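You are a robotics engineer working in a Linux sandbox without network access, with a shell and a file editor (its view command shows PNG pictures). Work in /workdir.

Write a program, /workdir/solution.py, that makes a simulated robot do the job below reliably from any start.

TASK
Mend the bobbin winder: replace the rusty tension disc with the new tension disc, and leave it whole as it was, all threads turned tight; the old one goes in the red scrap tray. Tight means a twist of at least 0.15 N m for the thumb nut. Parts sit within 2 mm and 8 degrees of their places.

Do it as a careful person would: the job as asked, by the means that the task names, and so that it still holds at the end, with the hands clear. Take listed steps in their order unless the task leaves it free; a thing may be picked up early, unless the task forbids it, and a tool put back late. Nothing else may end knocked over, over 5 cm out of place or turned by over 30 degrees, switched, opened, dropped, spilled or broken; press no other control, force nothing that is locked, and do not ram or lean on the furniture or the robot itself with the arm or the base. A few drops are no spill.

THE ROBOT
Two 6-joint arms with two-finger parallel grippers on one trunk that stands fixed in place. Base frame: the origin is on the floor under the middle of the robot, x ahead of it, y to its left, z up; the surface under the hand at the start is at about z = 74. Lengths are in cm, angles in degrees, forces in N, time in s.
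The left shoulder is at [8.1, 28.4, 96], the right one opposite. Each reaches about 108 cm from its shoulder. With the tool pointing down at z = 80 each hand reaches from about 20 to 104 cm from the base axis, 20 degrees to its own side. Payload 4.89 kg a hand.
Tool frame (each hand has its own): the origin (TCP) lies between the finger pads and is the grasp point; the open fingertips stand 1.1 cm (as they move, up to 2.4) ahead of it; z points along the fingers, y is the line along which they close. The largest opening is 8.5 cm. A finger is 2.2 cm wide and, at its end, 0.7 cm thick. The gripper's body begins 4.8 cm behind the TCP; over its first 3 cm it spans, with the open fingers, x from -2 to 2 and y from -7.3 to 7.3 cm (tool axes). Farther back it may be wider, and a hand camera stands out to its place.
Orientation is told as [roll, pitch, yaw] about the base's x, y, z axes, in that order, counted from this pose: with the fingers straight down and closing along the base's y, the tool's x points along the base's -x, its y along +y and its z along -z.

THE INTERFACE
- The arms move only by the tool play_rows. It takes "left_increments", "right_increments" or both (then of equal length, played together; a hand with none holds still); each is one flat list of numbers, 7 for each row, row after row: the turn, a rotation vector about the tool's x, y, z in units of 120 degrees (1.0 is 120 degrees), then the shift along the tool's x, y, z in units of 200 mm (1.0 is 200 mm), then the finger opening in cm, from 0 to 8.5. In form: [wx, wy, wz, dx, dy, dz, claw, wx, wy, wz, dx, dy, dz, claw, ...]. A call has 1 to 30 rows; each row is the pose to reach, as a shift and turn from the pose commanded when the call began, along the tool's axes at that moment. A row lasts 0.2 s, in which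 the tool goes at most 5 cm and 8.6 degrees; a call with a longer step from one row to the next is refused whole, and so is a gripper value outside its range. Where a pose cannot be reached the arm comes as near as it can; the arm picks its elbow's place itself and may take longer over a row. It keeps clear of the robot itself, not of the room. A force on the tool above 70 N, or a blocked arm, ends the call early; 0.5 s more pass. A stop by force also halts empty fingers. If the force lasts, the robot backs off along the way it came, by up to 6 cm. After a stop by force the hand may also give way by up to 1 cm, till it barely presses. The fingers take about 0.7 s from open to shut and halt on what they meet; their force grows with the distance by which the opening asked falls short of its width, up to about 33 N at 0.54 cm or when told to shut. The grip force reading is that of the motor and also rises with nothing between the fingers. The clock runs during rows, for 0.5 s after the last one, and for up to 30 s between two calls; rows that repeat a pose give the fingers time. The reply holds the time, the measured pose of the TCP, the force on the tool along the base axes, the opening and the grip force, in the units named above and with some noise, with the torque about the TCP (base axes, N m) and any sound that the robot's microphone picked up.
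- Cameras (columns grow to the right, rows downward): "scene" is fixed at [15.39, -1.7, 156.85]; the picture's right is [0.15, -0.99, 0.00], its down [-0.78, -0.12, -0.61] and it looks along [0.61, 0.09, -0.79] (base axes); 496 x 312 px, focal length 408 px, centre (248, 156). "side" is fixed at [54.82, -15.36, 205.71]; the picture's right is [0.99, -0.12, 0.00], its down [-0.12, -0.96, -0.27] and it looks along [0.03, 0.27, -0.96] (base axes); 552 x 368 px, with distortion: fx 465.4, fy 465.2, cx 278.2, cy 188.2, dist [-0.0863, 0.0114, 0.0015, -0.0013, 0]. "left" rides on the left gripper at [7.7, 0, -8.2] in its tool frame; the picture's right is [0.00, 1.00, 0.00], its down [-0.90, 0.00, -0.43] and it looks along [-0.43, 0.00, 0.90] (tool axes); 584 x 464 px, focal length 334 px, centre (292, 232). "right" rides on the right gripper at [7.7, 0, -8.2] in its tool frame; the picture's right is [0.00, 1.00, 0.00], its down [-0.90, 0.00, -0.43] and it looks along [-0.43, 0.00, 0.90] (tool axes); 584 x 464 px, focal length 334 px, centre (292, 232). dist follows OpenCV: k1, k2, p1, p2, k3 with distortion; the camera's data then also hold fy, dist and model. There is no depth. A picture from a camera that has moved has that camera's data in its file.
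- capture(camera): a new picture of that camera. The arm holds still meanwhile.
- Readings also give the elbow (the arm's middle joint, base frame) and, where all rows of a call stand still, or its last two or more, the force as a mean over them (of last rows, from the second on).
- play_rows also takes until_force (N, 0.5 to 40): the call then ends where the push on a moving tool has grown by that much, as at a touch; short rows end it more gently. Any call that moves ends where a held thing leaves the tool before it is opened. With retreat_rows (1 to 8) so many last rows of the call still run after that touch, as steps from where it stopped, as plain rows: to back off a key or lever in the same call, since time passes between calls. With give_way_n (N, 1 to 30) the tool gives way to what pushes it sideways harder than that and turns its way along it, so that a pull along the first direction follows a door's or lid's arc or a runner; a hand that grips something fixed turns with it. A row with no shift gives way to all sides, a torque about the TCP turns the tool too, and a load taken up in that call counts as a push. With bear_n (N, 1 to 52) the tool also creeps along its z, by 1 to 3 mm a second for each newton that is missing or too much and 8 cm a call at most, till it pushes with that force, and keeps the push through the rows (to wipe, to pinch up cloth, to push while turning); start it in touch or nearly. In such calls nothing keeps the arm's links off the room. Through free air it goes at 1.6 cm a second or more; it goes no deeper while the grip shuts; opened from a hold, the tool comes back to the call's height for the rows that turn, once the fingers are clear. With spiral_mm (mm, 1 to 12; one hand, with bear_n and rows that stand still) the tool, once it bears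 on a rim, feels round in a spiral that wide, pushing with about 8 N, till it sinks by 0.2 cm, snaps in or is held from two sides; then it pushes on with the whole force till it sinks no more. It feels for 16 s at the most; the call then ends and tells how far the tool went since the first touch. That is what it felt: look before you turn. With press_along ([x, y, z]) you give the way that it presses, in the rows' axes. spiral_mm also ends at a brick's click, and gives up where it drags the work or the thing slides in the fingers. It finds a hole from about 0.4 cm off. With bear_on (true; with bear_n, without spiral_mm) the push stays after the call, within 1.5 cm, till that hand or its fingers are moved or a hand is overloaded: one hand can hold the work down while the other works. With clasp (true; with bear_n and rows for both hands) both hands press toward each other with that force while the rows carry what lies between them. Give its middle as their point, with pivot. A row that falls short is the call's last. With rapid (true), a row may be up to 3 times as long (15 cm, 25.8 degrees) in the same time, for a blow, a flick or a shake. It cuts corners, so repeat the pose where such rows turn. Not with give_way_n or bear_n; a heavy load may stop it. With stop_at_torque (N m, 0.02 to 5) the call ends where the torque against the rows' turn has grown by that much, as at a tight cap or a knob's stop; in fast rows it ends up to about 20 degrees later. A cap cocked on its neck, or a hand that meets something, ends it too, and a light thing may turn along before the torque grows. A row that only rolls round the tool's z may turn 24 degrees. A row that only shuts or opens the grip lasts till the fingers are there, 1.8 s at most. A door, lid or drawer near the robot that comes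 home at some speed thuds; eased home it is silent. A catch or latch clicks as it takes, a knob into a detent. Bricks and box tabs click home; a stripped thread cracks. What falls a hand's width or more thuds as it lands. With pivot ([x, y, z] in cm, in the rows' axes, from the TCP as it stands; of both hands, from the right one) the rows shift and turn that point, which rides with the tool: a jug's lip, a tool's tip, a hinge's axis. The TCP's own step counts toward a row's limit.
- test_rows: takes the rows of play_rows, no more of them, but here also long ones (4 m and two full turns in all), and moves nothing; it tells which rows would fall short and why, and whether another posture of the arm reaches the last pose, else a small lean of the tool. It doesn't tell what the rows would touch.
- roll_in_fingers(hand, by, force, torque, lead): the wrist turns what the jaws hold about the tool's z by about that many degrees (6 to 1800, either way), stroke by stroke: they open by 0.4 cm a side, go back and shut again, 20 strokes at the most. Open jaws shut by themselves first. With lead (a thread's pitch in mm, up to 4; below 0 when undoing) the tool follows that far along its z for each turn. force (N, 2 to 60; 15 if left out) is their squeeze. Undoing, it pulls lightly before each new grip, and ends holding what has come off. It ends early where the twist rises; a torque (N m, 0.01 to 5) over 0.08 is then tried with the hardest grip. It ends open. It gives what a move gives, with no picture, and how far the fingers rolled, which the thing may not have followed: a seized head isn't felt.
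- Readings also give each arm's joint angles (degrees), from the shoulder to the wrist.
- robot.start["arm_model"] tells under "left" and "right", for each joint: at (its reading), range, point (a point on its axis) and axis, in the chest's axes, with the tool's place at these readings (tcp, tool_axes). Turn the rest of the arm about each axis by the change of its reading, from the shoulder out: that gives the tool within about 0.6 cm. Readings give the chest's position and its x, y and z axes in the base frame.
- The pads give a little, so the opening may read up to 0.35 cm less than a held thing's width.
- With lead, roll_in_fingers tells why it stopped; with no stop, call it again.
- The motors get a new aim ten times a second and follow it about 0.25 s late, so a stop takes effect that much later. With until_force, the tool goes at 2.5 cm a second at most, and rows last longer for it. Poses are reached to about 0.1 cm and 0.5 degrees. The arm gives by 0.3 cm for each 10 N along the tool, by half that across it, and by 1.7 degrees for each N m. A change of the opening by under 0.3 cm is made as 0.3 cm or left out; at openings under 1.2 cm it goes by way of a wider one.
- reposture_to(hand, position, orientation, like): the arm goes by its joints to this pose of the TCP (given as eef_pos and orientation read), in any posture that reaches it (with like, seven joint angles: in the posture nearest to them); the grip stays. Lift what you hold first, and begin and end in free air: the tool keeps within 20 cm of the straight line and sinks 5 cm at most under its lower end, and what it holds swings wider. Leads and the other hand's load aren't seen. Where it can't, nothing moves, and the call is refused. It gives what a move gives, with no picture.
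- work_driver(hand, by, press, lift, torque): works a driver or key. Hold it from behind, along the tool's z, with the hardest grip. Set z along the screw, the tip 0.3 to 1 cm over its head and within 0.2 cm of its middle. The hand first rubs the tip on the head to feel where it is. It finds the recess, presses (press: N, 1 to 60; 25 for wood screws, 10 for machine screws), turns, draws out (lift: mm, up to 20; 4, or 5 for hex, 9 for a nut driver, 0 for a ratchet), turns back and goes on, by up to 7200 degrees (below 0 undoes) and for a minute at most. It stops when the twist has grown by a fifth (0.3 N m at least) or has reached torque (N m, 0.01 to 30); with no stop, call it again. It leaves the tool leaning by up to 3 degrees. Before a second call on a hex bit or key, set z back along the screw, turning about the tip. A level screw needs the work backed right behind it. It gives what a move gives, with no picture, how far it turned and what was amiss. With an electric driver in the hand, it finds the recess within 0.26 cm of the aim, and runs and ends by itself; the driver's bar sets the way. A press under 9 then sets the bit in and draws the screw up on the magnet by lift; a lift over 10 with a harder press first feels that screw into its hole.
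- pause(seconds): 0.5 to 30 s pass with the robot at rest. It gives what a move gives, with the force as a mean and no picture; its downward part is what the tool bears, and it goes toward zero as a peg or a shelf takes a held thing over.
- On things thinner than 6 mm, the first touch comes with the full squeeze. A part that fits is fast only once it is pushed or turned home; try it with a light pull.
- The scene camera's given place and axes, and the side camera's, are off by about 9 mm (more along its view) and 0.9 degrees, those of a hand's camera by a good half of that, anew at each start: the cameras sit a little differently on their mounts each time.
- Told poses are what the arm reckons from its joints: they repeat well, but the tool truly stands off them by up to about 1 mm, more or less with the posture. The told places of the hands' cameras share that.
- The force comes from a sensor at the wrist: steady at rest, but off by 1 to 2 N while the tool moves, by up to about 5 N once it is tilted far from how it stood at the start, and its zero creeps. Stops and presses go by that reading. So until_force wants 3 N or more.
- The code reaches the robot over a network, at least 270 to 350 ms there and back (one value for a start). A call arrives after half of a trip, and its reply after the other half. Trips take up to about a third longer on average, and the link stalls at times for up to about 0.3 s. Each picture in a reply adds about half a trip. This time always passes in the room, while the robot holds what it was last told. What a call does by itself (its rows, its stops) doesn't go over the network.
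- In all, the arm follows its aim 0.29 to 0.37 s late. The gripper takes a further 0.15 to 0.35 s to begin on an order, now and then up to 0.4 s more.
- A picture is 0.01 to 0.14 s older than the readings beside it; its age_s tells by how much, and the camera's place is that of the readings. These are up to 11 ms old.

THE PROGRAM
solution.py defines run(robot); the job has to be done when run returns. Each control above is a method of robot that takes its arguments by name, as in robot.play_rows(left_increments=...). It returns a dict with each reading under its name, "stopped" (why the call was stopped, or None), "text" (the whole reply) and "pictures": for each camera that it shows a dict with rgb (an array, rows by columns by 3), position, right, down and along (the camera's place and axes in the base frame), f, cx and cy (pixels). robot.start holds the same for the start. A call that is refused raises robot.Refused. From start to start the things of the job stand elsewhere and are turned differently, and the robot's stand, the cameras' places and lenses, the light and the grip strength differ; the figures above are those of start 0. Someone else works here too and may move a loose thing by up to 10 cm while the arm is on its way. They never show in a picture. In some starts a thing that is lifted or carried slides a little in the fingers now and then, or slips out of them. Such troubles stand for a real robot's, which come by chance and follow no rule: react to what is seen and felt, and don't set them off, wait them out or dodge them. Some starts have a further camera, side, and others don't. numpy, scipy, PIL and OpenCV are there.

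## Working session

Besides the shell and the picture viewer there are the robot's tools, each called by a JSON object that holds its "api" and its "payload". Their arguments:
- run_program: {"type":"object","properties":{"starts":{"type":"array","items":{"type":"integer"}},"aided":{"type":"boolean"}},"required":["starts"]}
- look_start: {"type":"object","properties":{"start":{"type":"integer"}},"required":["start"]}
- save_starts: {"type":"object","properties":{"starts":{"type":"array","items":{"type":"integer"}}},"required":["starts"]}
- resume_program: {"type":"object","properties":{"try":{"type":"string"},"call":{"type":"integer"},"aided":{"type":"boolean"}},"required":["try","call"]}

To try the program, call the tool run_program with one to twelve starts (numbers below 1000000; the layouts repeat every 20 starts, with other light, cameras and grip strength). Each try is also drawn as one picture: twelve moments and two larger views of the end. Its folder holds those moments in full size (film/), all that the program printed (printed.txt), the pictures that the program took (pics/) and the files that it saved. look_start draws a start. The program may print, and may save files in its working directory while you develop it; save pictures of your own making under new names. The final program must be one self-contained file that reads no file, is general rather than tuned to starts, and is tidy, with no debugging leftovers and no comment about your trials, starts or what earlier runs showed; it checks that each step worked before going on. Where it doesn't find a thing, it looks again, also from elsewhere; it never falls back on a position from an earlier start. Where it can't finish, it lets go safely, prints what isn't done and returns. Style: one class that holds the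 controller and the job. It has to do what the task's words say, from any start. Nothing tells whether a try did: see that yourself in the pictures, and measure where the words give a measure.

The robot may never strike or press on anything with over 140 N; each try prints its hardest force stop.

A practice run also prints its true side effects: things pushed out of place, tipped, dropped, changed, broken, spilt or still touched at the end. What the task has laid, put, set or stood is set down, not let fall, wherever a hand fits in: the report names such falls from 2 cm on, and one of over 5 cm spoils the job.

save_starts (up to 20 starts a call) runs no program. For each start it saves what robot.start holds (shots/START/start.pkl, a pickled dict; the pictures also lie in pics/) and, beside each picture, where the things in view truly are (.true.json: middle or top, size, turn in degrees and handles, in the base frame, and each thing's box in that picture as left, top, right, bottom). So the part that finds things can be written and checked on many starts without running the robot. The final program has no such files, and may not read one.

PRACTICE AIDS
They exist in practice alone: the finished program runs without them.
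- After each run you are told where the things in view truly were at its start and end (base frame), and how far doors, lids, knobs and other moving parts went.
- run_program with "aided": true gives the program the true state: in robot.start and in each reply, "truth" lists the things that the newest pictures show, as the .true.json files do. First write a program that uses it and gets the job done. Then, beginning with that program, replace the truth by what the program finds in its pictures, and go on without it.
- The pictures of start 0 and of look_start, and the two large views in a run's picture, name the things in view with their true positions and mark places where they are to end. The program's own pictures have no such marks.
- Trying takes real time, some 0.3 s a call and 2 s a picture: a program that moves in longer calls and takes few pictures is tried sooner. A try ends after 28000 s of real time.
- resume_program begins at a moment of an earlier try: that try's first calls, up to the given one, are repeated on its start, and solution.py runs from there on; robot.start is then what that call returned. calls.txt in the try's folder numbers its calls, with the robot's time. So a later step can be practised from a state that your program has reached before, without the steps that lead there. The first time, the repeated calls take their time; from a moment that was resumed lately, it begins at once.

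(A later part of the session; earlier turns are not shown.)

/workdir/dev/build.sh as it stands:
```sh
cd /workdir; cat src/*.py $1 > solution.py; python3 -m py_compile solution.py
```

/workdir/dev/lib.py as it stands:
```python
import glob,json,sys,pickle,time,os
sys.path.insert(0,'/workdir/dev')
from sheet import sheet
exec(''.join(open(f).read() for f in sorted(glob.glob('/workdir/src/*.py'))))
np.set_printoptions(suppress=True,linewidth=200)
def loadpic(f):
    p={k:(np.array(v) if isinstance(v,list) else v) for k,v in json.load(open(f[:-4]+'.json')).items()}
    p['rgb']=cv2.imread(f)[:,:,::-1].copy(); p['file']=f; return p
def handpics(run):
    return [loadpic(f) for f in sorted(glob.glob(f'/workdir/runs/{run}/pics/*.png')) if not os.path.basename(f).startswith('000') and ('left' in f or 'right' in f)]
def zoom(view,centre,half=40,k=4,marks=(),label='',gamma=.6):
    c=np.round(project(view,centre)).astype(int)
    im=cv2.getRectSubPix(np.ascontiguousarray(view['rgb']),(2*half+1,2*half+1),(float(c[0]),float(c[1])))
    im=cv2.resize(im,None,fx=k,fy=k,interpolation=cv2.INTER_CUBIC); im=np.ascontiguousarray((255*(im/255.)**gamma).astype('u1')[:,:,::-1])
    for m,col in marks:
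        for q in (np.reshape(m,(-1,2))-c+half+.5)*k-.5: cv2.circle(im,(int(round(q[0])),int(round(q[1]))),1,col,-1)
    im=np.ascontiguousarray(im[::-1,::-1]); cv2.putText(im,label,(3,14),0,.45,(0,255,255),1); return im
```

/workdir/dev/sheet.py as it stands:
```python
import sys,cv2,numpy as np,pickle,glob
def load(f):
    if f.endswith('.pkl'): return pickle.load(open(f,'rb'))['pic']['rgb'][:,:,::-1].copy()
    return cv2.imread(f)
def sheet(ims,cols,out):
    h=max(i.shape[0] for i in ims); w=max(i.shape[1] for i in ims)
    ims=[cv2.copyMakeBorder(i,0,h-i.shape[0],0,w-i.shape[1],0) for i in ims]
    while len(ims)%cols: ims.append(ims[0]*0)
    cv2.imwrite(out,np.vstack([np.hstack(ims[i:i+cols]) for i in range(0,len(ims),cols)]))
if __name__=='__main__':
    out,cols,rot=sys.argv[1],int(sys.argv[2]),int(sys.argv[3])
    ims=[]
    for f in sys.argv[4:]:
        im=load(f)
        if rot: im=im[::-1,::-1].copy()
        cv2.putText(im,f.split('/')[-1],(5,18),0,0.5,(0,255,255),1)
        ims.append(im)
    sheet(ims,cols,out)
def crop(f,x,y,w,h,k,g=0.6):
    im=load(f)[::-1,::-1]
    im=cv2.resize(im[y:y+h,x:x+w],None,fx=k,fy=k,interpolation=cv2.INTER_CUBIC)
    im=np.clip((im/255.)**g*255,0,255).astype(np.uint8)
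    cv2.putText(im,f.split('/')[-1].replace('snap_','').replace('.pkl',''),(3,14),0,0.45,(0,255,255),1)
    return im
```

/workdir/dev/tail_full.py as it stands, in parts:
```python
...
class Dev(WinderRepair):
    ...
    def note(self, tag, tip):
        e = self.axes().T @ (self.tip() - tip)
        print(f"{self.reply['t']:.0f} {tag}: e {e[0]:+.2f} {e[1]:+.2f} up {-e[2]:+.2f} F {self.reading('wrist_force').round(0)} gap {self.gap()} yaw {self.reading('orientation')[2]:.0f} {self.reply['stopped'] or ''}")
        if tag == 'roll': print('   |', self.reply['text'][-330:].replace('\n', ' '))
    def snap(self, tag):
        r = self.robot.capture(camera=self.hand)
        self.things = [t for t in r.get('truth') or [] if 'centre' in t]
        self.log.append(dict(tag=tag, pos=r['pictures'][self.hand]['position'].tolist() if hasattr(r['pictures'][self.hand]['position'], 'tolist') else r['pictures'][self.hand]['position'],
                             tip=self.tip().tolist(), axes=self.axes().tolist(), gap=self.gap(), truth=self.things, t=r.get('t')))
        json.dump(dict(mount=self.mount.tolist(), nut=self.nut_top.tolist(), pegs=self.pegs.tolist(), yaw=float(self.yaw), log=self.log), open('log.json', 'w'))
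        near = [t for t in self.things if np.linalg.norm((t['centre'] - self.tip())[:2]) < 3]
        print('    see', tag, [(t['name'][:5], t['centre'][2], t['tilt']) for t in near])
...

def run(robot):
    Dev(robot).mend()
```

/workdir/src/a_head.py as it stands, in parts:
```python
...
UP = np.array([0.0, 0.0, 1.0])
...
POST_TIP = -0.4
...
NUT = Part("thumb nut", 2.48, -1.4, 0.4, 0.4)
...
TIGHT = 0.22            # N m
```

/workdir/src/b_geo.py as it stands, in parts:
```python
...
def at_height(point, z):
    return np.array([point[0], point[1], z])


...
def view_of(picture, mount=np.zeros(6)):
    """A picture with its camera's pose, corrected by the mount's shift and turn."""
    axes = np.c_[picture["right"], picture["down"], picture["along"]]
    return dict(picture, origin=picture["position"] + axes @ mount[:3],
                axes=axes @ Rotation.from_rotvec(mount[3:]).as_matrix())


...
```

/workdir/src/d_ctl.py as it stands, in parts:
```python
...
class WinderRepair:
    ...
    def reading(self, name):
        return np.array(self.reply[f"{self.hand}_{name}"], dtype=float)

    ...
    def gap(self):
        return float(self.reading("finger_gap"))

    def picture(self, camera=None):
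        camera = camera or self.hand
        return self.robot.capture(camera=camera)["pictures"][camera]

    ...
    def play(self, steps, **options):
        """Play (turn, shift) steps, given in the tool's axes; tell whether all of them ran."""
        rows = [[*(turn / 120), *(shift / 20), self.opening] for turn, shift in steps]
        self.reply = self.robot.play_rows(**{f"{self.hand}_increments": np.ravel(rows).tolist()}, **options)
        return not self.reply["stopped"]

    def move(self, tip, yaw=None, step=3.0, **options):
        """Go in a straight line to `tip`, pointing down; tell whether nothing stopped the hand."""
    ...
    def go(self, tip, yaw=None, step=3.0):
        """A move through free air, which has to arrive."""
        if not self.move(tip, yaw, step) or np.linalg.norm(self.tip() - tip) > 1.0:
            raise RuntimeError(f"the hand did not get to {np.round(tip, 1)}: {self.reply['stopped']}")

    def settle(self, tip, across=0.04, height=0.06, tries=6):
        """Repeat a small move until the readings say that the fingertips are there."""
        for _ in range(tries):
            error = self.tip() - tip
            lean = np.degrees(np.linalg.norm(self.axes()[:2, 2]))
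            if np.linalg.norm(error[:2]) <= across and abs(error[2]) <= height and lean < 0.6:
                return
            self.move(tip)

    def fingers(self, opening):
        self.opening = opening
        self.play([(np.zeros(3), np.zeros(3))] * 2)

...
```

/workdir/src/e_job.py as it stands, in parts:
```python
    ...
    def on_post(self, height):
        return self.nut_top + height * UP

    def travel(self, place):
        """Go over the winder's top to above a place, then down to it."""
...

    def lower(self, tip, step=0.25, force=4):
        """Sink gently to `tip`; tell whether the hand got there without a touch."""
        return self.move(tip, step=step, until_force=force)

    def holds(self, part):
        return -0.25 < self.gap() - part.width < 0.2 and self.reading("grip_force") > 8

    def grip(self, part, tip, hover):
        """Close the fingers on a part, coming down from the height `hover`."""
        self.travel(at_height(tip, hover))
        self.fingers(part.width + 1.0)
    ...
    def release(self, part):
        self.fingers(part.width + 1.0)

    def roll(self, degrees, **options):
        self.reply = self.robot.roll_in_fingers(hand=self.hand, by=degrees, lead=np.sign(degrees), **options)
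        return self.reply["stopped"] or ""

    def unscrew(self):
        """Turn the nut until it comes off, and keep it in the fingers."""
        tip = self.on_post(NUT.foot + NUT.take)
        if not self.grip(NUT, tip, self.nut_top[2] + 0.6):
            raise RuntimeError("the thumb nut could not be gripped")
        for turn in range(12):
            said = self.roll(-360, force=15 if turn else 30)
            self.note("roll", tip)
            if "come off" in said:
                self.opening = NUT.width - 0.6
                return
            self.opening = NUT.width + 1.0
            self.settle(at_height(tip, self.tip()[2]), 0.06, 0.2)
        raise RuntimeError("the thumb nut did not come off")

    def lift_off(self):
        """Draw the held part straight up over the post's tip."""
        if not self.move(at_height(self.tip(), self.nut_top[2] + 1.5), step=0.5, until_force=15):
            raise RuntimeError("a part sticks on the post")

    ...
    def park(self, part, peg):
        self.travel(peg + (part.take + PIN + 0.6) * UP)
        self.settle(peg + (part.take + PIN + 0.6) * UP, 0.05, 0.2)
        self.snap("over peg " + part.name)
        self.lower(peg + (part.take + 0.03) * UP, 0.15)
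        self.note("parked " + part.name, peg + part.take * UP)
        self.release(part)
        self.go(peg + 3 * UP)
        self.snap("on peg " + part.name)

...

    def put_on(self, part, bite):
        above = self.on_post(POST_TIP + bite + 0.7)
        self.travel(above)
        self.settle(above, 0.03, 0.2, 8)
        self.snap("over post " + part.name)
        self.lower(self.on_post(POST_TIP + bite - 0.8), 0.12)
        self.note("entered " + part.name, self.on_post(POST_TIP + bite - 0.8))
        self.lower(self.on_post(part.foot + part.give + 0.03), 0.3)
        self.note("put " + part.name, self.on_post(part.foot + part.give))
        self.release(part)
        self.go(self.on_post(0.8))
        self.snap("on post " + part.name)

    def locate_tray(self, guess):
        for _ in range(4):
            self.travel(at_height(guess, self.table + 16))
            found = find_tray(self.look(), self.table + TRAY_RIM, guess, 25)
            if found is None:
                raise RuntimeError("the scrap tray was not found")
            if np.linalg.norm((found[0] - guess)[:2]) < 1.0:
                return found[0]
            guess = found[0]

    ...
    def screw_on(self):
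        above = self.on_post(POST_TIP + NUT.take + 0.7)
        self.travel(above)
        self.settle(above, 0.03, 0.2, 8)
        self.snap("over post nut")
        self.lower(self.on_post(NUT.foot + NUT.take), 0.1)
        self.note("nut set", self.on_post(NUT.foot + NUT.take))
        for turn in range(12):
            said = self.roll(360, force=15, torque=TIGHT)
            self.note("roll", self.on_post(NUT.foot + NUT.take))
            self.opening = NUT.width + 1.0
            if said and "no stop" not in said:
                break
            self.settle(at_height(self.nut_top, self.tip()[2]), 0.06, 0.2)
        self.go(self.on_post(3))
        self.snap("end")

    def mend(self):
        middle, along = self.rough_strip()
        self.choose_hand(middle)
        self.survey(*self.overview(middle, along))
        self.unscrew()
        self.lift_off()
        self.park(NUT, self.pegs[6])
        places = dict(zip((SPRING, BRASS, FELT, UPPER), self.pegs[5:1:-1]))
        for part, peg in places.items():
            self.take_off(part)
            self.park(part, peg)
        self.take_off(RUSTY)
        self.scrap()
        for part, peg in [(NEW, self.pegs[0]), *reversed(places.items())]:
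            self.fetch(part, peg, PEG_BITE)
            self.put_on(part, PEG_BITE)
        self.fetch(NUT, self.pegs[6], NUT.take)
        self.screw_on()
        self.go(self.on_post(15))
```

{"api": "run_program", "payload": {"starts": [0,2,9], "aided": true}}

```text
start 0: the program ran to its end; ended at 995 s after 347 calls; force stops 0; side effects: none; picture: runs/011_start0/film.png
truly, at the start (base frame, cm): tension disc middle [48.6, 5.5, 75.9], turned -135.0 degrees; tension disc middle [73.4, 11.2, 82.0], turned -135.0 degrees; brass washer middle [73.4, 11.2, 82.8], turned -135.0 degrees; tension spring middle [73.4, 11.2, 83.7], turned -135.0 degrees; thumb nut middle [73.4, 11.2, 85.1], turned -135.0 degrees; rusty tension disc middle [73.4, 11.2, 81.7], turned -135.0 degrees; red scrap tray top [54.0, -3.3, 74.4], turned -29.0 degrees; winder leaflet middle [78.3, -7.7, 87.3], turned -134.0 degrees; scrap tray middle [54.0, -3.3, 75.2], turned -119.0 degrees
truly, at the end (base frame, cm): 
 0.57] right_torque: [0.03, 0.0, 0.01] right_finger_gap: 8.51 right_grip_force: 0.1 right_joint angles: [-18.7, -21.8, 0.0, 110.1, 88.3, 89.9, -18.7] right_elbow: [-8.7, -36.31, 135.49] chest position: [-0.0, 0.02, 96.0] chest axes: [[1.0, 0.0, 0.0], [0.0, 1.0, 0.0], [0.0, 0.0, 1.0]] fingers rolled: 360.0 strokes: 4
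870 roll: e +0.07 -0.07 up +0.34 F [-0. -0.  0.] gap 3.73 yaw -45 
   | [0.16, -0.14, 0.5] right_torque: [0.01, 0.0, -0.01] right_finger_gap: 8.51 right_grip_force: 0.0 right_joint angles: [-18.7, -21.8, 0.0, 110.1, 88.3, 89.9, -18.7] right_elbow: [-8.7, -36.31, 135.49] chest position: [-0.0, 0.02, 96.0] chest axes: [[1.0, 0.0, 0.0], [0.0, 1.0, 0.0], [0.0, 0.0, 1.0]] fingers rolled: 360.0 strokes: 4
903 roll: e +0.03 -0.08 up +0.28 F [-0. -0. -0.] gap 3.73 yaw -45 
   |  [0.22, -0.1, 0.51] right_torque: [0.0, 0.0, -0.01] right_finger_gap: 8.51 right_grip_force: 0.1 right_joint angles: [-18.7, -21.8, 0.0, 110.1, 88.3, 89.9, -18.7] right_elbow: [-8.7, -36.31, 135.49] chest position: [-0.0, 0.02, 96.0] chest axes: [[1.0, 0.0, 0.0], [0.0, 1.0, 0.0], [0.0, 0.0, 1.0]] fingers rolled: 360.0 strokes: 4
938 roll: e +0.02 -0.10 up +0.17 F [-1. -0. -1.] gap 3.73 yaw -45 
   | 28, -0.08, 0.47] right_torque: [0.02, -0.01, -0.01] right_finger_gap: 8.51 right_grip_force: 0.0 right_joint angles: [-18.7, -21.8, 0.0, 110.1, 88.3, 89.9, -18.7] right_elbow: [-8.7, -36.31, 135.49] chest position: [-0.0, 0.02, 96.0] chest axes: [[1.0, 0.0, 0.0], [0.0, 1.0, 0.0], [0.0, 0.0, 1.0]] fingers rolled: 360.0 strokes: 4
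971 roll: e +0.12 -0.08 up +0.09 F [-0. -1. -1.] gap 3.73 yaw -45 
   | 0.28, -0.07, 0.47] right_torque: [0.01, 0.0, -0.01] right_finger_gap: 8.51 right_grip_force: 0.1 right_joint angles: [-18.7, -21.8, 0.0, 110.1, 88.3, 89.9, -18.7] right_elbow: [-8.7, -36.31, 135.49] chest position: [-0.0, 0.02, 96.0] chest axes: [[1.0, 0.0, 0.0], [0.0, 1.0, 0.0], [0.0, 0.0, 1.0]] fingers rolled: 360.0 strokes: 4
989 roll: e -0.08 -0.08 up +0.08 F [-0. -1. -1.] gap 3.63 yaw -114 the twist at the wrist rose to the torque asked for
   | nger_gap: 8.51 right_grip_force: 0.1 right_joint angles: [-18.7, -21.8, 0.0, 110.1, 88.3, 89.9, -18.7] right_elbow: [-8.7, -36.31, 135.49] chest position: [-0.0, 0.02, 96.0] chest axes: [[1.0, 0.0, 0.0], [0.0, 1.0, 0.0], [0.0, 0.0, 1.0]] fingers rolled: 61.0 strokes: 3 stopped: the twist at the wrist rose to the torque asked for
    see end [('tensi', 81.7, 180), ('tensi', 82.0, 0), ('brass', 82.8, 0), ('tensi', 83.7, 0), ('thumb', 85.1, 0)]

start 2: the program crashed; ended at 297 s after 60 calls; force stops 0; side effects: mend nut is still touched; picture: runs/011_start2/film.png
truly, at the start (base frame, cm): tension disc middle [38.2, -20.5, 75.9], turned 180.0 degrees; tension disc middle [59.8, -34.0, 82.0], turned 180.0 degrees; brass washer middle [59.8, -34.0, 82.8], turned 180.0 degrees; tension spring middle [59.8, -34.0, 83.7], turned 180.0 degrees; thumb nut middle [59.8, -34.0, 85.1], turned 180.0 degrees; rusty tension disc middle [59.8, -34.0, 81.7], turned 180.0 degrees; red scrap tray top [33.3, -37.9, 74.4], turned -79.0 degrees; winder leaflet middle [58.5, -60.7, 87.3], turned 176.0 degrees; scrap tray middle [33.3, -37.9, 75.2], turned -169.0 degrees
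truly, at the end (base frame, cm): tension disc middle [38.2, -20.5, 75.9], turned 180.0 degrees; tension disc middle [59.8, -34.0, 82.0], turned -180.0 degrees; brass washer middle [59.8, -34.0, 82.8], turned -180.0 degrees; tension spring middle [59.8, -34.0, 83.7], turned -180.0 degrees; thumb nut middle [59.8, -33.8, 86.4], turned 84.0 degrees; rusty tension disc middle [59.8, -34.0, 81.7], turned -180.0 degrees; red scrap tray top [33.3, -37.9, 74.4], turned -79.0 degrees; winder leaflet middle [58.5, -60.7, 87.3], turned 176.0 degrees; scrap tray middle [33.3, -37.9, 75.2], turned -169.0 degrees
76 yaw 90 
   | .57, 0.15, 0.46] right_torque: [-0.04, 0.15, -0.03] right_finger_gap: 3.76 right_grip_force: 0.0 right_joint angles: [-5.8, 16.6, 0.0, 112.1, 128.7, 90.1, -95.5] right_elbow: [18.12, -42.51, 136.69] chest position: [0.02, 0.0, 96.0] chest axes: [[1.0, 0.0, 0.0], [0.0, 1.0, 0.0], [0.0, 0.0, 1.0]] fingers rolled: -360.0 strokes: 3
247 roll: e +0.00 -0.10 up +0.97 F [-0. -0.  0.] gap 3.76 yaw 90 
   | 06, -0.23, 0.42] right_torque: [0.06, -0.03, -0.01] right_finger_gap: 3.76 right_grip_force: 0.1 right_joint angles: [-5.8, 16.4, 0.0, 112.2, 128.7, 90.1, -95.5] right_elbow: [17.98, -42.48, 136.79] chest position: [0.02, 0.0, 96.0] chest axes: [[1.0, 0.0, 0.0], [0.0, 1.0, 0.0], [0.0, 0.0, 1.0]] fingers rolled: -360.0 strokes: 3
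279 roll: e +0.05 -0.11 up +1.11 F [0. 0. 0.] gap 3.76 yaw 90 
   | : [0.37, 0.04, 0.38] right_torque: [0.0, 0.09, -0.01] right_finger_gap: 3.76 right_grip_force: 0.1 right_joint angles: [-5.7, 16.2, 0.0, 112.3, 128.8, 90.3, -95.5] right_elbow: [17.78, -42.5, 136.8] chest position: [0.02, 0.0, 96.0] chest axes: [[1.0, 0.0, 0.0], [0.0, 1.0, 0.0], [0.0, 0.0, 1.0]] fingers rolled: -360.0 strokes: 3
294 roll: e +0.12 -0.02 up +1.70 F [1. 0. 0.] gap 2.48 yaw 150 it has come off its thread and is still held
   | ht_finger_gap: 2.48 right_grip_force: 39.0 right_joint angles: [-5.8, 15.8, 0.0, 111.6, 127.3, 90.1, -156.0] right_elbow: [17.61, -42.5, 136.92] chest position: [0.02, 0.0, 96.0] chest axes: [[1.0, 0.0, 0.0], [0.0, 1.0, 0.0], [0.0, 0.0, 1.0]] fingers rolled: -240.0 strokes: 2 stopped: it has come off its thread and is still held
Traceback (most recent call last):
  File "solution.py", line 639, in run
    Dev(robot).mend()
    ~~~~~~~~~~~~~~~^^
  File "solution.py", line 602, in mend
    self.park(NUT, self.pegs[6])
    ~~~~~~~~~^^^^^^^^^^^^^^^^^^^
  File "solution.py", line 532, in park
    self.travel(peg + (part.take + PIN + 0.6) * UP)
    ~~~~~~~~~~~^^^^^^^^^^^^^^^^^^^^^^^^^^^^^^^^^^^^
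  File "solution.py", line 469, in travel
    self.go(at_height(self.tip(), clear))
    ~~~~~~~^^^^^^^^^^^^^^^^^^^^^^^^^^^^^^
  File "solution.py", line 357, in go
    raise RuntimeError(f"the hand did not get to {np.round(tip, 1)}: {self.reply['stopped']}")
RuntimeError: the hand did not get to [ 59.7 -33.9  88.8]: None

start 9: the program ran to its end; ended at 971 s after 344 calls; force stops 0; side effects: none; picture: runs/011_start9/film.png
truly, at the start (base frame, cm): tension disc middle [45.0, 9.0, 75.9], turned -135.0 degrees; tension disc middle [69.9, 14.7, 82.0], turned -135.0 degrees; brass washer middle [69.9, 14.7, 82.8], turned -135.0 degrees; tension spring middle [69.9, 14.7, 83.7], turned -135.0 degrees; thumb nut middle [69.9, 14.7, 85.1], turned -135.0 degrees; rusty tension disc middle [69.9, 14.7, 81.7], turned -135.0 degrees; red scrap tray top [52.2, -4.4, 74.4], turned -65.0 degrees; scrap tray middle [52.2, -4.4, 75.2], turned -155.0 degrees
truly, at the end (base frame, cm): tension disc middle [69.9, 14.7, 81.7], turned -122.0 degrees; tension disc middle [69.8, 14.7, 82.0], turned -135.0 degrees; brass washer middle [69.9, 14.7, 82.8], turned -121.0 degrees; tension spring middle [69.9, 14.7, 83.7], turned -133.0 degrees; thumb nut middle [69.9, 14.7, 85.1], turned 132.0 degrees; rusty tension disc middle [51.9, -4.6, 74.6], turned -133.0 degrees; red scrap tray top [52.2, -4.4, 74.4], turned -65.0 degrees; winder leaflet middle [88.7, -0.9, 87.3], turned -119.0 degrees; scrap tray middle [52.2, -4.4, 75.2], turned -155.0 degrees
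| , -0.16, -0.93] right_torque: [0.09, -0.05, -0.01] right_finger_gap: 8.52 right_grip_force: 0.0 right_joint angles: [-18.7, -21.7, 0.0, 110.0, 88.3, 90.0, -18.6] right_elbow: [-8.71, -36.29, 135.5] chest position: [0.01, 0.01, 96.01] chest axes: [[1.0, 0.0, 0.0], [0.0, 1.0, 0.0], [0.0, 0.0, 1.0]] fingers rolled: 360.0 strokes: 4
852 roll: e +0.05 +0.01 up +0.41 F [1. 0. 0.] gap 3.76 yaw -45 
   | 19, -0.14, -1.0] right_torque: [0.08, -0.1, -0.02] right_finger_gap: 8.52 right_grip_force: 0.2 right_joint angles: [-18.7, -21.7, 0.0, 110.0, 88.3, 90.0, -18.6] right_elbow: [-8.71, -36.29, 135.5] chest position: [0.01, 0.01, 96.01] chest axes: [[1.0, 0.0, 0.0], [0.0, 1.0, 0.0], [0.0, 0.0, 1.0]] fingers rolled: 360.0 strokes: 4
882 roll: e +0.08 +0.01 up +0.33 F [0. 0. 0.] gap 3.76 yaw -45 
   | .24, -0.19, -1.06] right_torque: [0.09, -0.1, 0.0] right_finger_gap: 8.52 right_grip_force: 0.0 right_joint angles: [-18.7, -21.7, 0.0, 110.0, 88.3, 90.0, -18.6] right_elbow: [-8.71, -36.29, 135.5] chest position: [0.01, 0.01, 96.01] chest axes: [[1.0, 0.0, 0.0], [0.0, 1.0, 0.0], [0.0, 0.0, 1.0]] fingers rolled: 360.0 strokes: 4
917 roll: e +0.03 +0.01 up +0.31 F [1. 1. 0.] gap 3.76 yaw -46 
   | 26, -0.27, -1.1] right_torque: [0.1, -0.09, -0.02] right_finger_gap: 8.52 right_grip_force: 0.0 right_joint angles: [-18.7, -21.7, 0.0, 110.0, 88.3, 90.0, -18.6] right_elbow: [-8.71, -36.29, 135.5] chest position: [0.01, 0.01, 96.01] chest axes: [[1.0, 0.0, 0.0], [0.0, 1.0, 0.0], [0.0, 0.0, 1.0]] fingers rolled: 360.0 strokes: 4
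947 roll: e +0.01 +0.02 up +0.25 F [0. 1. 0.] gap 3.76 yaw -46 
   | , -0.32, -1.16] right_torque: [0.09, -0.06, -0.02] right_finger_gap: 8.52 right_grip_force: 0.0 right_joint angles: [-18.7, -21.7, 0.0, 110.0, 88.3, 90.0, -18.6] right_elbow: [-8.71, -36.29, 135.5] chest position: [0.01, 0.01, 96.01] chest axes: [[1.0, 0.0, 0.0], [0.0, 1.0, 0.0], [0.0, 0.0, 1.0]] fingers rolled: 360.0 strokes: 4
965 roll: e -0.02 -0.05 up +0.25 F [1. 1. 0.] gap 3.72 yaw -154 the twist at the wrist rose to the torque asked for
   | ger_gap: 8.52 right_grip_force: 0.1 right_joint angles: [-18.7, -21.7, 0.0, 110.0, 88.3, 90.0, -18.6] right_elbow: [-8.71, -36.29, 135.5] chest position: [0.01, 0.01, 96.01] chest axes: [[1.0, 0.0, 0.0], [0.0, 1.0, 0.0], [0.0, 0.0, 1.0]] fingers rolled: 77.0 strokes: 3 stopped: the twist at the wrist rose to the torque asked for
    see end [('tensi', 81.7, 180), ('tensi', 82.0, 0), ('brass', 82.8, 0), ('tensi', 83.7, 0), ('thumb', 85.1, 0)]
```

```bash
cd /workdir; grep -v '^   |' runs/011_start0/printed.txt | cut -c1-170; echo; grep -v '^   |' runs/011_start2/printed.txt | head -12; tail -3 runs/011_start2/calls.txt
```

```text
73 grip thumb nut: e -0.04 +0.03 up -0.00 F [ 0. -0. -0.] gap 3.47 yaw -45 
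102 roll: e -0.08 +0.09 up +0.14 F [-0. -0.  0.] gap 3.8 yaw 135 
158 roll: e +0.08 -0.06 up +0.30 F [-1. -0. -0.] gap 3.8 yaw -18 
187 roll: e -0.03 +0.07 up +0.44 F [ 0. -1. -0.] gap 3.8 yaw 135 
220 roll: e -0.04 +0.08 up +0.56 F [-1. -1. -0.] gap 3.8 yaw 135 
252 roll: e -0.06 +0.08 up +0.68 F [-0. -1. -1.] gap 3.8 yaw 135 
285 roll: e -0.09 +0.06 up +0.80 F [-0. -0. -1.] gap 3.8 yaw 135 
301 roll: e -0.07 +0.07 up +1.34 F [-1. -1. -1.] gap 2.48 yaw 135 it has come off its thread and is still held
    see over peg thumb nut [('thumb', 77.6, 0)]
316 parked thumb nut: e -0.01 +0.02 up +0.20 F [ 1. -1.  0.] gap 2.48 yaw -45 stopped in row 11 (left hand): the force on the tool changed by as much as was asked; the co
    see on peg thumb nut [('thumb', 76.4, 0)]
332 grip spring: e -0.05 -0.00 up +0.01 F [-0. -0.  0.] gap 2.81 yaw -45 
    see lifted spring [('tensi', 82.0, 0), ('brass', 82.8, 0), ('tensi', 85.2, 1), ('rusty', 81.7, 180)]
    see over peg spring [('tensi', 77.8, 1)]
358 parked spring: e -0.01 +0.05 up +0.08 F [-0. -1.  0.] gap 1.79 yaw -45 
    see on peg spring [('tensi', 76.4, 0)]
377 grip brass washer: e +0.03 -0.02 up -0.01 F [ 0. -0.  0.] gap 3.31 yaw -45 
    see lifted brass washer [('tensi', 82.0, 0), ('felt ', 82.4, 0), ('brass', 84.9, 0), ('rusty', 81.7, 180)]
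    see over peg brass washer [('brass', 77.1, 0)]
396 parked brass washer: e +0.01 -0.00 up +0.20 F [-0. -1.  0.] gap 2.23 yaw -45 stopped in row 11 (left hand): the force on the tool changed by as much as was asked; the
    see on peg brass washer [('brass', 75.9, 0)]
419 grip felt washer: e -0.02 +0.01 up +0.00 F [-1. -0. -0.] gap 3.04 yaw -45 
    see lifted felt washer [('tensi', 82.0, 0), ('felt ', 84.6, 0), ('rusty', 81.7, 180)]
    see over peg felt washer [('felt ', 77.3, 1)]
444 parked felt washer: e +0.01 -0.07 up +0.09 F [-0.  0. -0.] gap 2.0 yaw -45 
    see on peg felt washer [('felt ', 75.9, 0)]
464 grip upper disc: e -0.00 -0.03 up +0.02 F [-0. -0. -0.] gap 3.56 yaw -45 
    see lifted upper disc [('tensi', 84.7, 0), ('rusty', 81.7, 180)]
    see over peg upper disc [('tensi', 77.2, 0)]
491 parked upper disc: e -0.03 -0.06 up +0.09 F [ 0. -1.  0.] gap 2.6 yaw -45 
    see on peg upper disc [('tensi', 75.8, 0)]
514 grip rusty disc: e +0.00 -0.05 up -0.02 F [-0. -1. -1.] gap 3.56 yaw -45 
    see lifted rusty disc [('felt ', 81.4, 0), ('rusty', 85.0, 178)]
540 tray: e -0.01 +0.05 up +0.01 F [-0. -1.  1.] gap 2.6 yaw -45 stopped in row 24 (left hand): the force on the tool changed by as much as was asked; the commanded pose 
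    see in tray []
558 grip new disc: e +0.02 -0.03 up +0.00 F [ 0.  0. -0.] gap 3.56 yaw -45 
    see fetched new disc []
    see over post new disc [('felt ', 81.4, 0), ('tensi', 86.3, 180)]
574 entered new disc: e -0.02 -0.01 up +0.89 F [-1. -1.  0.] gap 2.6 yaw -45 stopped in row 8 (left hand): the force on the tool changed by as much as was asked; the comm
575 put new disc: e -0.04 -0.03 up +3.84 F [-1. -1.  0.] gap 2.6 yaw -45 stopped in row 2 (left hand): the force on the tool changed by as much as was asked; the commande
    see on post new disc [('tensi', 81.8, 180)]
592 grip upper disc: e -0.03 +0.01 up -0.02 F [-1. -1. -0.] gap 3.56 yaw -45 
    see fetched upper disc []
    see over post upper disc [('tensi', 81.8, 180), ('tensi', 86.2, 1)]
608 entered upper disc: e -0.01 -0.03 up +0.01 F [ 0. -0. -0.] gap 2.6 yaw -45 
610 put upper disc: e -0.00 -0.06 up +1.47 F [ 0. -0. -1.] gap 2.6 yaw -45 stopped in row 6 (left hand): the force on the tool changed by as much as was asked; the comman
    see on post upper disc [('tensi', 81.7, 180), ('tensi', 82.0, 0)]
631 grip felt washer: e -0.02 +0.01 up -0.01 F [ 0. -1.  0.] gap 2.97 yaw -45 
    see fetched felt washer []
    see over post felt washer [('tensi', 81.7, 180), ('tensi', 82.0, 0), ('felt ', 86.3, 0)]
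657 entered felt washer: e -0.03 -0.02 up -0.02 F [-0. -0. -0.] gap 2.0 yaw -45 
659 put felt washer: e -0.07 -0.02 up +1.14 F [ 0. -1.  2.] gap 2.0 yaw -45 stopped in row 5 (left hand): the force on the tool changed by as much as was asked; the comma
    see on post felt washer [('tensi', 81.7, 180), ('tensi', 82.0, 0), ('felt ', 82.4, 0)]
677 grip brass washer: e -0.03 +0.01 up +0.00 F [-0. -0.  0.] gap 3.29 yaw -45 
    see fetched brass washer [('brass', 78.7, 0)]
    see over post brass washer [('tensi', 81.7, 180), ('tensi', 82.0, 0), ('felt ', 82.4, 0), ('brass', 86.2, 0)]
698 entered brass washer: e +0.03 -0.04 up +0.07 F [-0. -3.  0.] gap 2.21 yaw -45 
700 put brass washer: e -0.01 -0.03 up +0.23 F [-1. -1. -0.] gap 2.21 yaw -45 stopped in row 8 (left hand): the force on the tool changed by as much as was asked; the com
    see on post brass washer [('tensi', 81.7, 180), ('tensi', 82.0, 0), ('brass', 82.8, 0)]
716 grip spring: e +0.01 +0.01 up +0.02 F [-0. -0. -0.] gap 2.83 yaw -45 
    see fetched spring [('tensi', 79.2, 0)]
    see over post spring [('tensi', 81.7, 180), ('tensi', 82.0, 0), ('brass', 82.8, 0), ('tensi', 86.8, 1)]
732 entered spring: e +0.01 +0.03 up -0.01 F [-1. -0.  0.] gap 1.84 yaw -45 
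734 put spring: e +0.02 +0.03 up +0.06 F [-1. -1.  0.] gap 1.84 yaw -45 
    see on post spring [('tensi', 81.7, 180), ('tensi', 82.0, 0), ('brass', 82.8, 0), ('tensi', 83.7, 0)]
749 grip thumb nut: e -0.02 +0.02 up +0.02 F [-0. -0. -0.] gap 3.52 yaw -45 
    see fetched thumb nut [('thumb', 78.5, 0)]
    see over post nut [('tensi', 81.7, 180), ('tensi', 82.0, 0), ('brass', 82.8, 0), ('tensi', 83.7, 0), ('thumb', 86.8, 0)]
775 nut set: e -0.01 -0.09 up +0.59 F [ 0. -0. -0.] gap 2.44 yaw -45 stopped in row 14 (left hand): the force on the tool changed by as much as was asked; the commanded p
805 roll: e +0.07 -0.09 up +0.55 F [-0. -0. -0.] gap 3.73 yaw -45 
837 roll: e +0.01 -0.11 up +0.46 F [-1. -0. -1.] gap 3.73 yaw -45 
870 roll: e +0.07 -0.07 up +0.34 F [-0. -0.  0.] gap 3.73 yaw -45 
903 roll: e +0.03 -0.08 up +0.28 F [-0. -0. -0.] gap 3.73 yaw -45 
938 roll: e +0.02 -0.10 up +0.17 F [-1. -0. -1.] gap 3.73 yaw -45 
971 roll: e +0.12 -0.08 up +0.09 F [-0. -1. -1.] gap 3.73 yaw -45 
989 roll: e -0.08 -0.08 up +0.08 F [-0. -1. -1.] gap 3.63 yaw -114 the twist at the wrist rose to the torque asked for
    see end [('tensi', 81.7, 180), ('tensi', 82.0, 0), ('brass', 82.8, 0), ('tensi', 83.7, 0), ('thumb', 85.1, 0)]

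69 grip thumb nut: e +0.00 +0.03 up +0.02 F [-0.  0.  1.] gap 3.47 yaw -90 
98 roll: e -0.04 -0.10 up +0.16 F [ 0. -0.  1.] gap 3.76 yaw 90 
154 roll: e -0.13 -0.02 up +0.49 F [1. 1. 1.] gap 3.71 yaw -10 
183 roll: e +0.04 -0.09 up +0.63 F [0. 0. 0.] gap 3.76 yaw 90 
215 roll: e +0.04 -0.10 up +0.81 F [1. 0. 0.] gap 3.76 yaw 90 
247 roll: e +0.00 -0.10 up +0.97 F [-0. -0.  0.] gap 3.76 yaw 90 
279 roll: e +0.05 -0.11 up +1.11 F [0. 0. 0.] gap 3.76 yaw 90 
294 roll: e +0.12 -0.02 up +1.70 F [1. 0. 0.] gap 2.48 yaw 150 it has come off its thread and is still held
Traceback (most recent call last):
58 294.4 s roll_in_fingers
59 295.9 s play_rows
60 297.1 s play_rows
```

View /workdir/runs/011_start9/film.png

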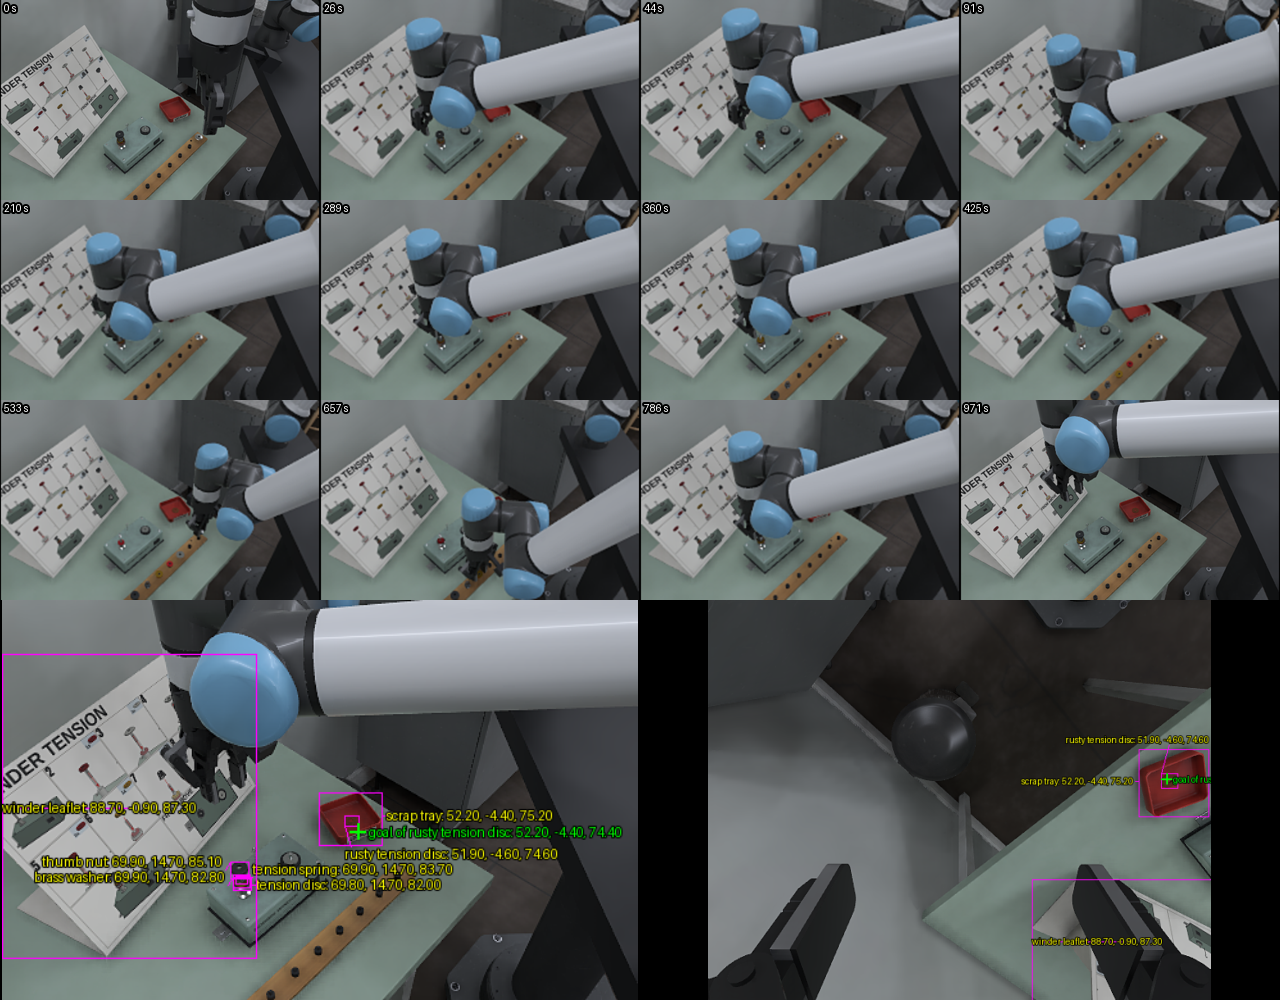

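```bash
cd /workdir; cat >> dev/lib.py <<'E'
def snaps(run):
    J=json.load(open(f'/workdir/runs/{run}/log.json')); P=handpics(run); out=[]; k=0
    for e in J['log']:
        while k<len(P) and not np.allclose(P[k]['position'],e['pos'],atol=1e-3): k+=1
        if k==len(P): break
        e=dict(e,view=view_of(P[k],np.array(e.get('mount',J['mount']))),tip=np.array(e['tip']),axes=np.array(e['axes']),nut=np.array(J['nut']),pegs=np.array(J['pegs']),yaw=J['yaw'],run=run); k+=1; out.append(e)
    return out
E
cat > dev/t7.py <<'E'
from lib import *
ims=[]
for run in sys.argv[2:]:
  for e in snaps(run):
    if any(e['tag'].startswith(t) for t in sys.argv[1].split(',')):
        c=e['tip']-1.0*UP
        if e['tag'].startswith('on post') or e['tag']=='end': c=e['nut']-3*UP
        if e['tag'].startswith('on peg'): c=e['tip']-3*UP
        ims.append(zoom(e['view'],c,52,3,(),e['tag']))
sheet(ims,6,'/workdir/v/a.png')
E
cd dev; python3 t7.py 'lifted,over post,on post,on peg' 011_start0
```

```text
(no output)
```

View /workdir/v/a.png

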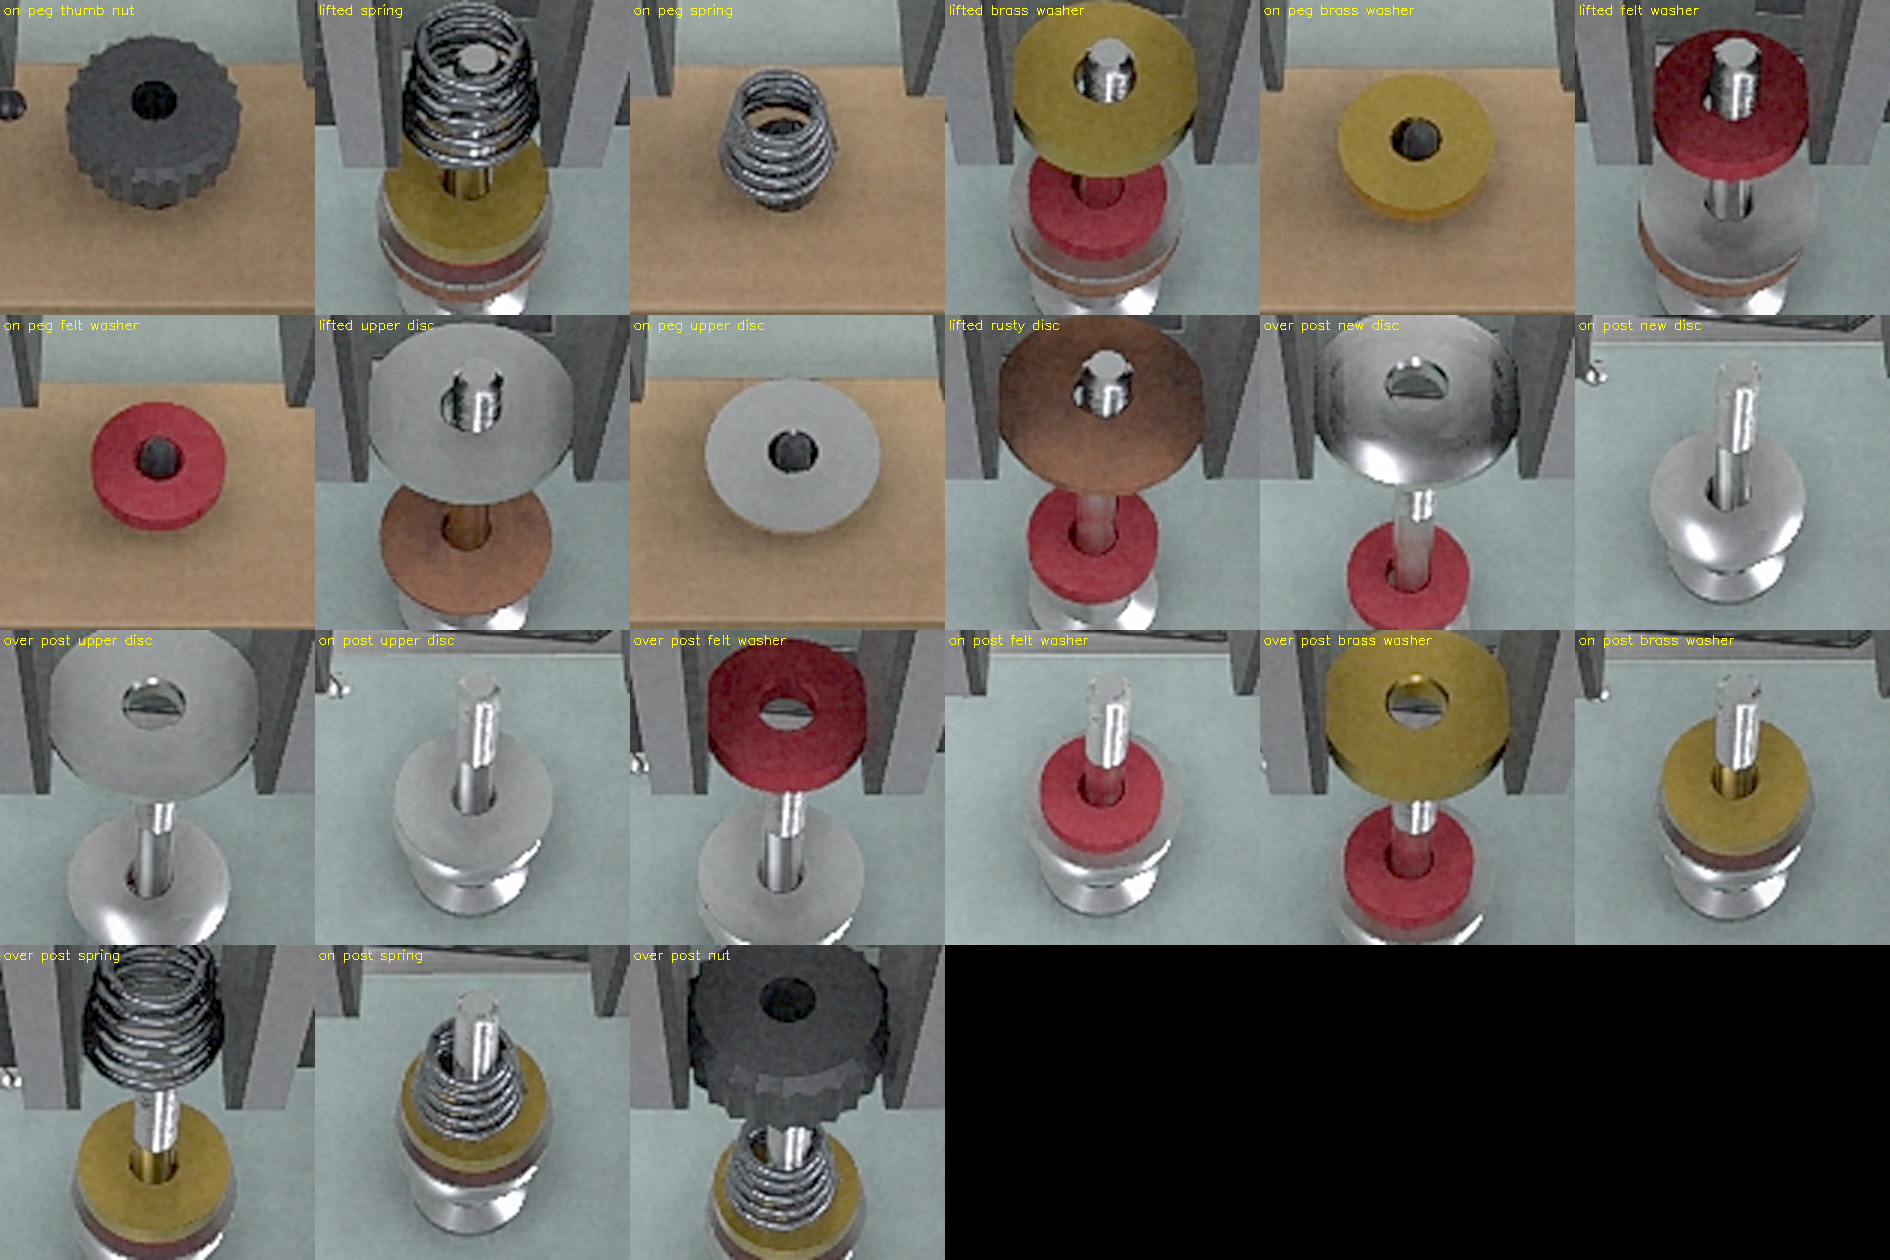

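```bash
cd /workdir; python3 - <<'E'
p='src/e_job.py'; s=open(p).read()
a=s.index("    def lower("); b=s.index("    def holds(")
s=s[:a]+'''    def lower(self, tip, step=0.25, force=4):
        """Sink gently to `tip`, past mere brushes; tell whether the hand got there."""
        while True:
            height = self.tip()[2]
            if self.move(tip, step=step, until_force=force) or self.tip()[2] < tip[2] + 0.1:
                return True
            if self.tip()[2] > height - 0.08:
                return False

'''+s[b:]
a=s.index("    def roll("); b=s.index("    def lift_off(")
s=s[:a]+'''    def wrist(self):
        return self.reading("joint angles")[-1]

    def unwind(self, wrist):
        """Roll the hand back to this angle of its last joint, the way that it came."""
        turn = wrist - self.wrist()
        count = int(abs(turn) / 15) + 1
        self.play([(np.array([0, 0, turn * k / count]), np.zeros(3)) for k in range(1, count + 1)])

    def roll(self, tip, degrees, **options):
        """Centre the open fingers on the nut and turn it; tell why that ended early, if it did."""
        self.settle(tip, 0.06, 0.1, yaw=self.reading("orientation")[2])
        self.reply = self.robot.roll_in_fingers(hand=self.hand, by=degrees, lead=np.sign(degrees), **options)
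        self.opening = NUT.width + (-0.6 if self.holds(NUT) else 1.0)
        self.note("roll", tip)
        return self.reply["stopped"] or ""

    def unscrew(self):
        """Turn the nut until it comes off, and keep it in the fingers."""
        tip = self.on_post(NUT.foot + NUT.take)
        if not self.grip(NUT, tip, self.nut_top[2] + 0.6):
            raise RuntimeError("the thumb nut could not be gripped")
        self.release(NUT)
        wrist = self.wrist()
        for turn in range(12):
            if "come off" in self.roll(tip + 0.1 * min(turn, 6) * UP, -360, force=15 if turn else 30):
                break
        else:
            raise RuntimeError("the thumb nut did not come off")
        self.move(at_height(self.tip(), self.nut_top[2] + 1.5), self.reading("orientation")[2], 0.5, until_force=15)
        self.unwind(wrist)

'''+s[b:]
a=s.index("    def put_on("); b=s.index("    def locate_tray(")
s=s[:a]+'''    def put_on(self, part, bite):
        above = self.on_post(POST_TIP + bite + 0.7)
        self.travel(above)
        self.settle(above, 0.03, 0.1, 8)
        self.snap("over post " + part.name)
        if not self.lower(self.on_post(POST_TIP + bite - 0.8), 0.12, 5):
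            self.note("blocked " + part.name, self.on_post(POST_TIP + bite))
            self.snap("blocked " + part.name)
            self.play([(np.zeros(3), np.zeros(3))] * 3, bear_n=5, spiral_mm=4)
            self.note("spiral " + part.name, self.on_post(POST_TIP + bite))
            self.snap("spiral " + part.name)
        seat = at_height(self.tip(), self.nut_top[2] + part.foot + part.give + 0.03)
        self.lower(seat, 0.3, 10)
        self.note("put " + part.name, self.on_post(part.foot + part.give))
        self.release(part)
        self.go(self.on_post(0.8))
        self.snap("on post " + part.name)

'''+s[b:]
a=s.index("        for turn in range(12):\n            said"); b=s.index("        self.go(self.on_post(3))")
s=s[:a]+'''        wrist, height = self.wrist(), self.tip()[2]
        for turn in range(12):
            tip = at_height(self.nut_top, max(height - 0.1 * turn, self.nut_top[2] + NUT.foot + NUT.take))
            if "twist" in self.roll(tip, 360, force=15, torque=TIGHT):
                break
        self.move(self.on_post(3), self.reading("orientation")[2])
        self.unwind(wrist)
'''+s[b:]
s=s.replace("        self.unscrew()\n        self.lift_off()\n","        self.unscrew()\n")
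s=s.replace("PIN + 0.6) * UP, 0.05, 0.2)","PIN + 0.6) * UP, 0.05, 0.1)")
open(p,'w').write(s)
p='src/d_ctl.py'; s=open(p).read()
s=s.replace("height=0.06, tries=6):","height=0.06, tries=6, yaw=None):").replace("                return\n            self.move(tip)\n","                return\n            self.move(tip, yaw)\n")
open(p,'w').write(s)
p='dev/tail_full.py'; s=open(p).read()
s=s.replace("        if tag == 'roll': print('   |', self.reply['text'][-330:].replace('\\n', ' '))\n","")
s=s.replace("""def run(robot):
    Dev(robot).mend()""","""    def play(self, steps, **o):
        ok = super().play(steps, **o)
        if not ok and 'by as much as was asked' not in self.reply['stopped']: print('  STOP', self.reply['t'], self.tip().round(1), self.gap(), self.reply['stopped'][:200])
        for k in self.reply:
            if 'sound' in k and self.reply[k]: print('  SOUND', self.reply['t'], self.reply[k])
        return ok


def run(robot):
    import builtins, sys
    out = open('full.txt', 'w'); real = builtins.print
    def quiet(*a): real(*a, file=out, flush=True)
    globals()['print'] = quiet
    job = Dev(robot)
    try:
        job.mend(); real('done')
    except RuntimeError as e:
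        real('FAILED', job.reply['t'], e); job.snap('failed'); job.picture('scene')""")
s=s.replace("{self.reply['stopped'] or ''}","{(self.reply['stopped'] or '')[:110 if 'as much as' not in (self.reply['stopped'] or '') else 17]}")
open(p,'w').write(s)
E
sh dev/build.sh dev/tail_full.py
```

```text
(no output)
```

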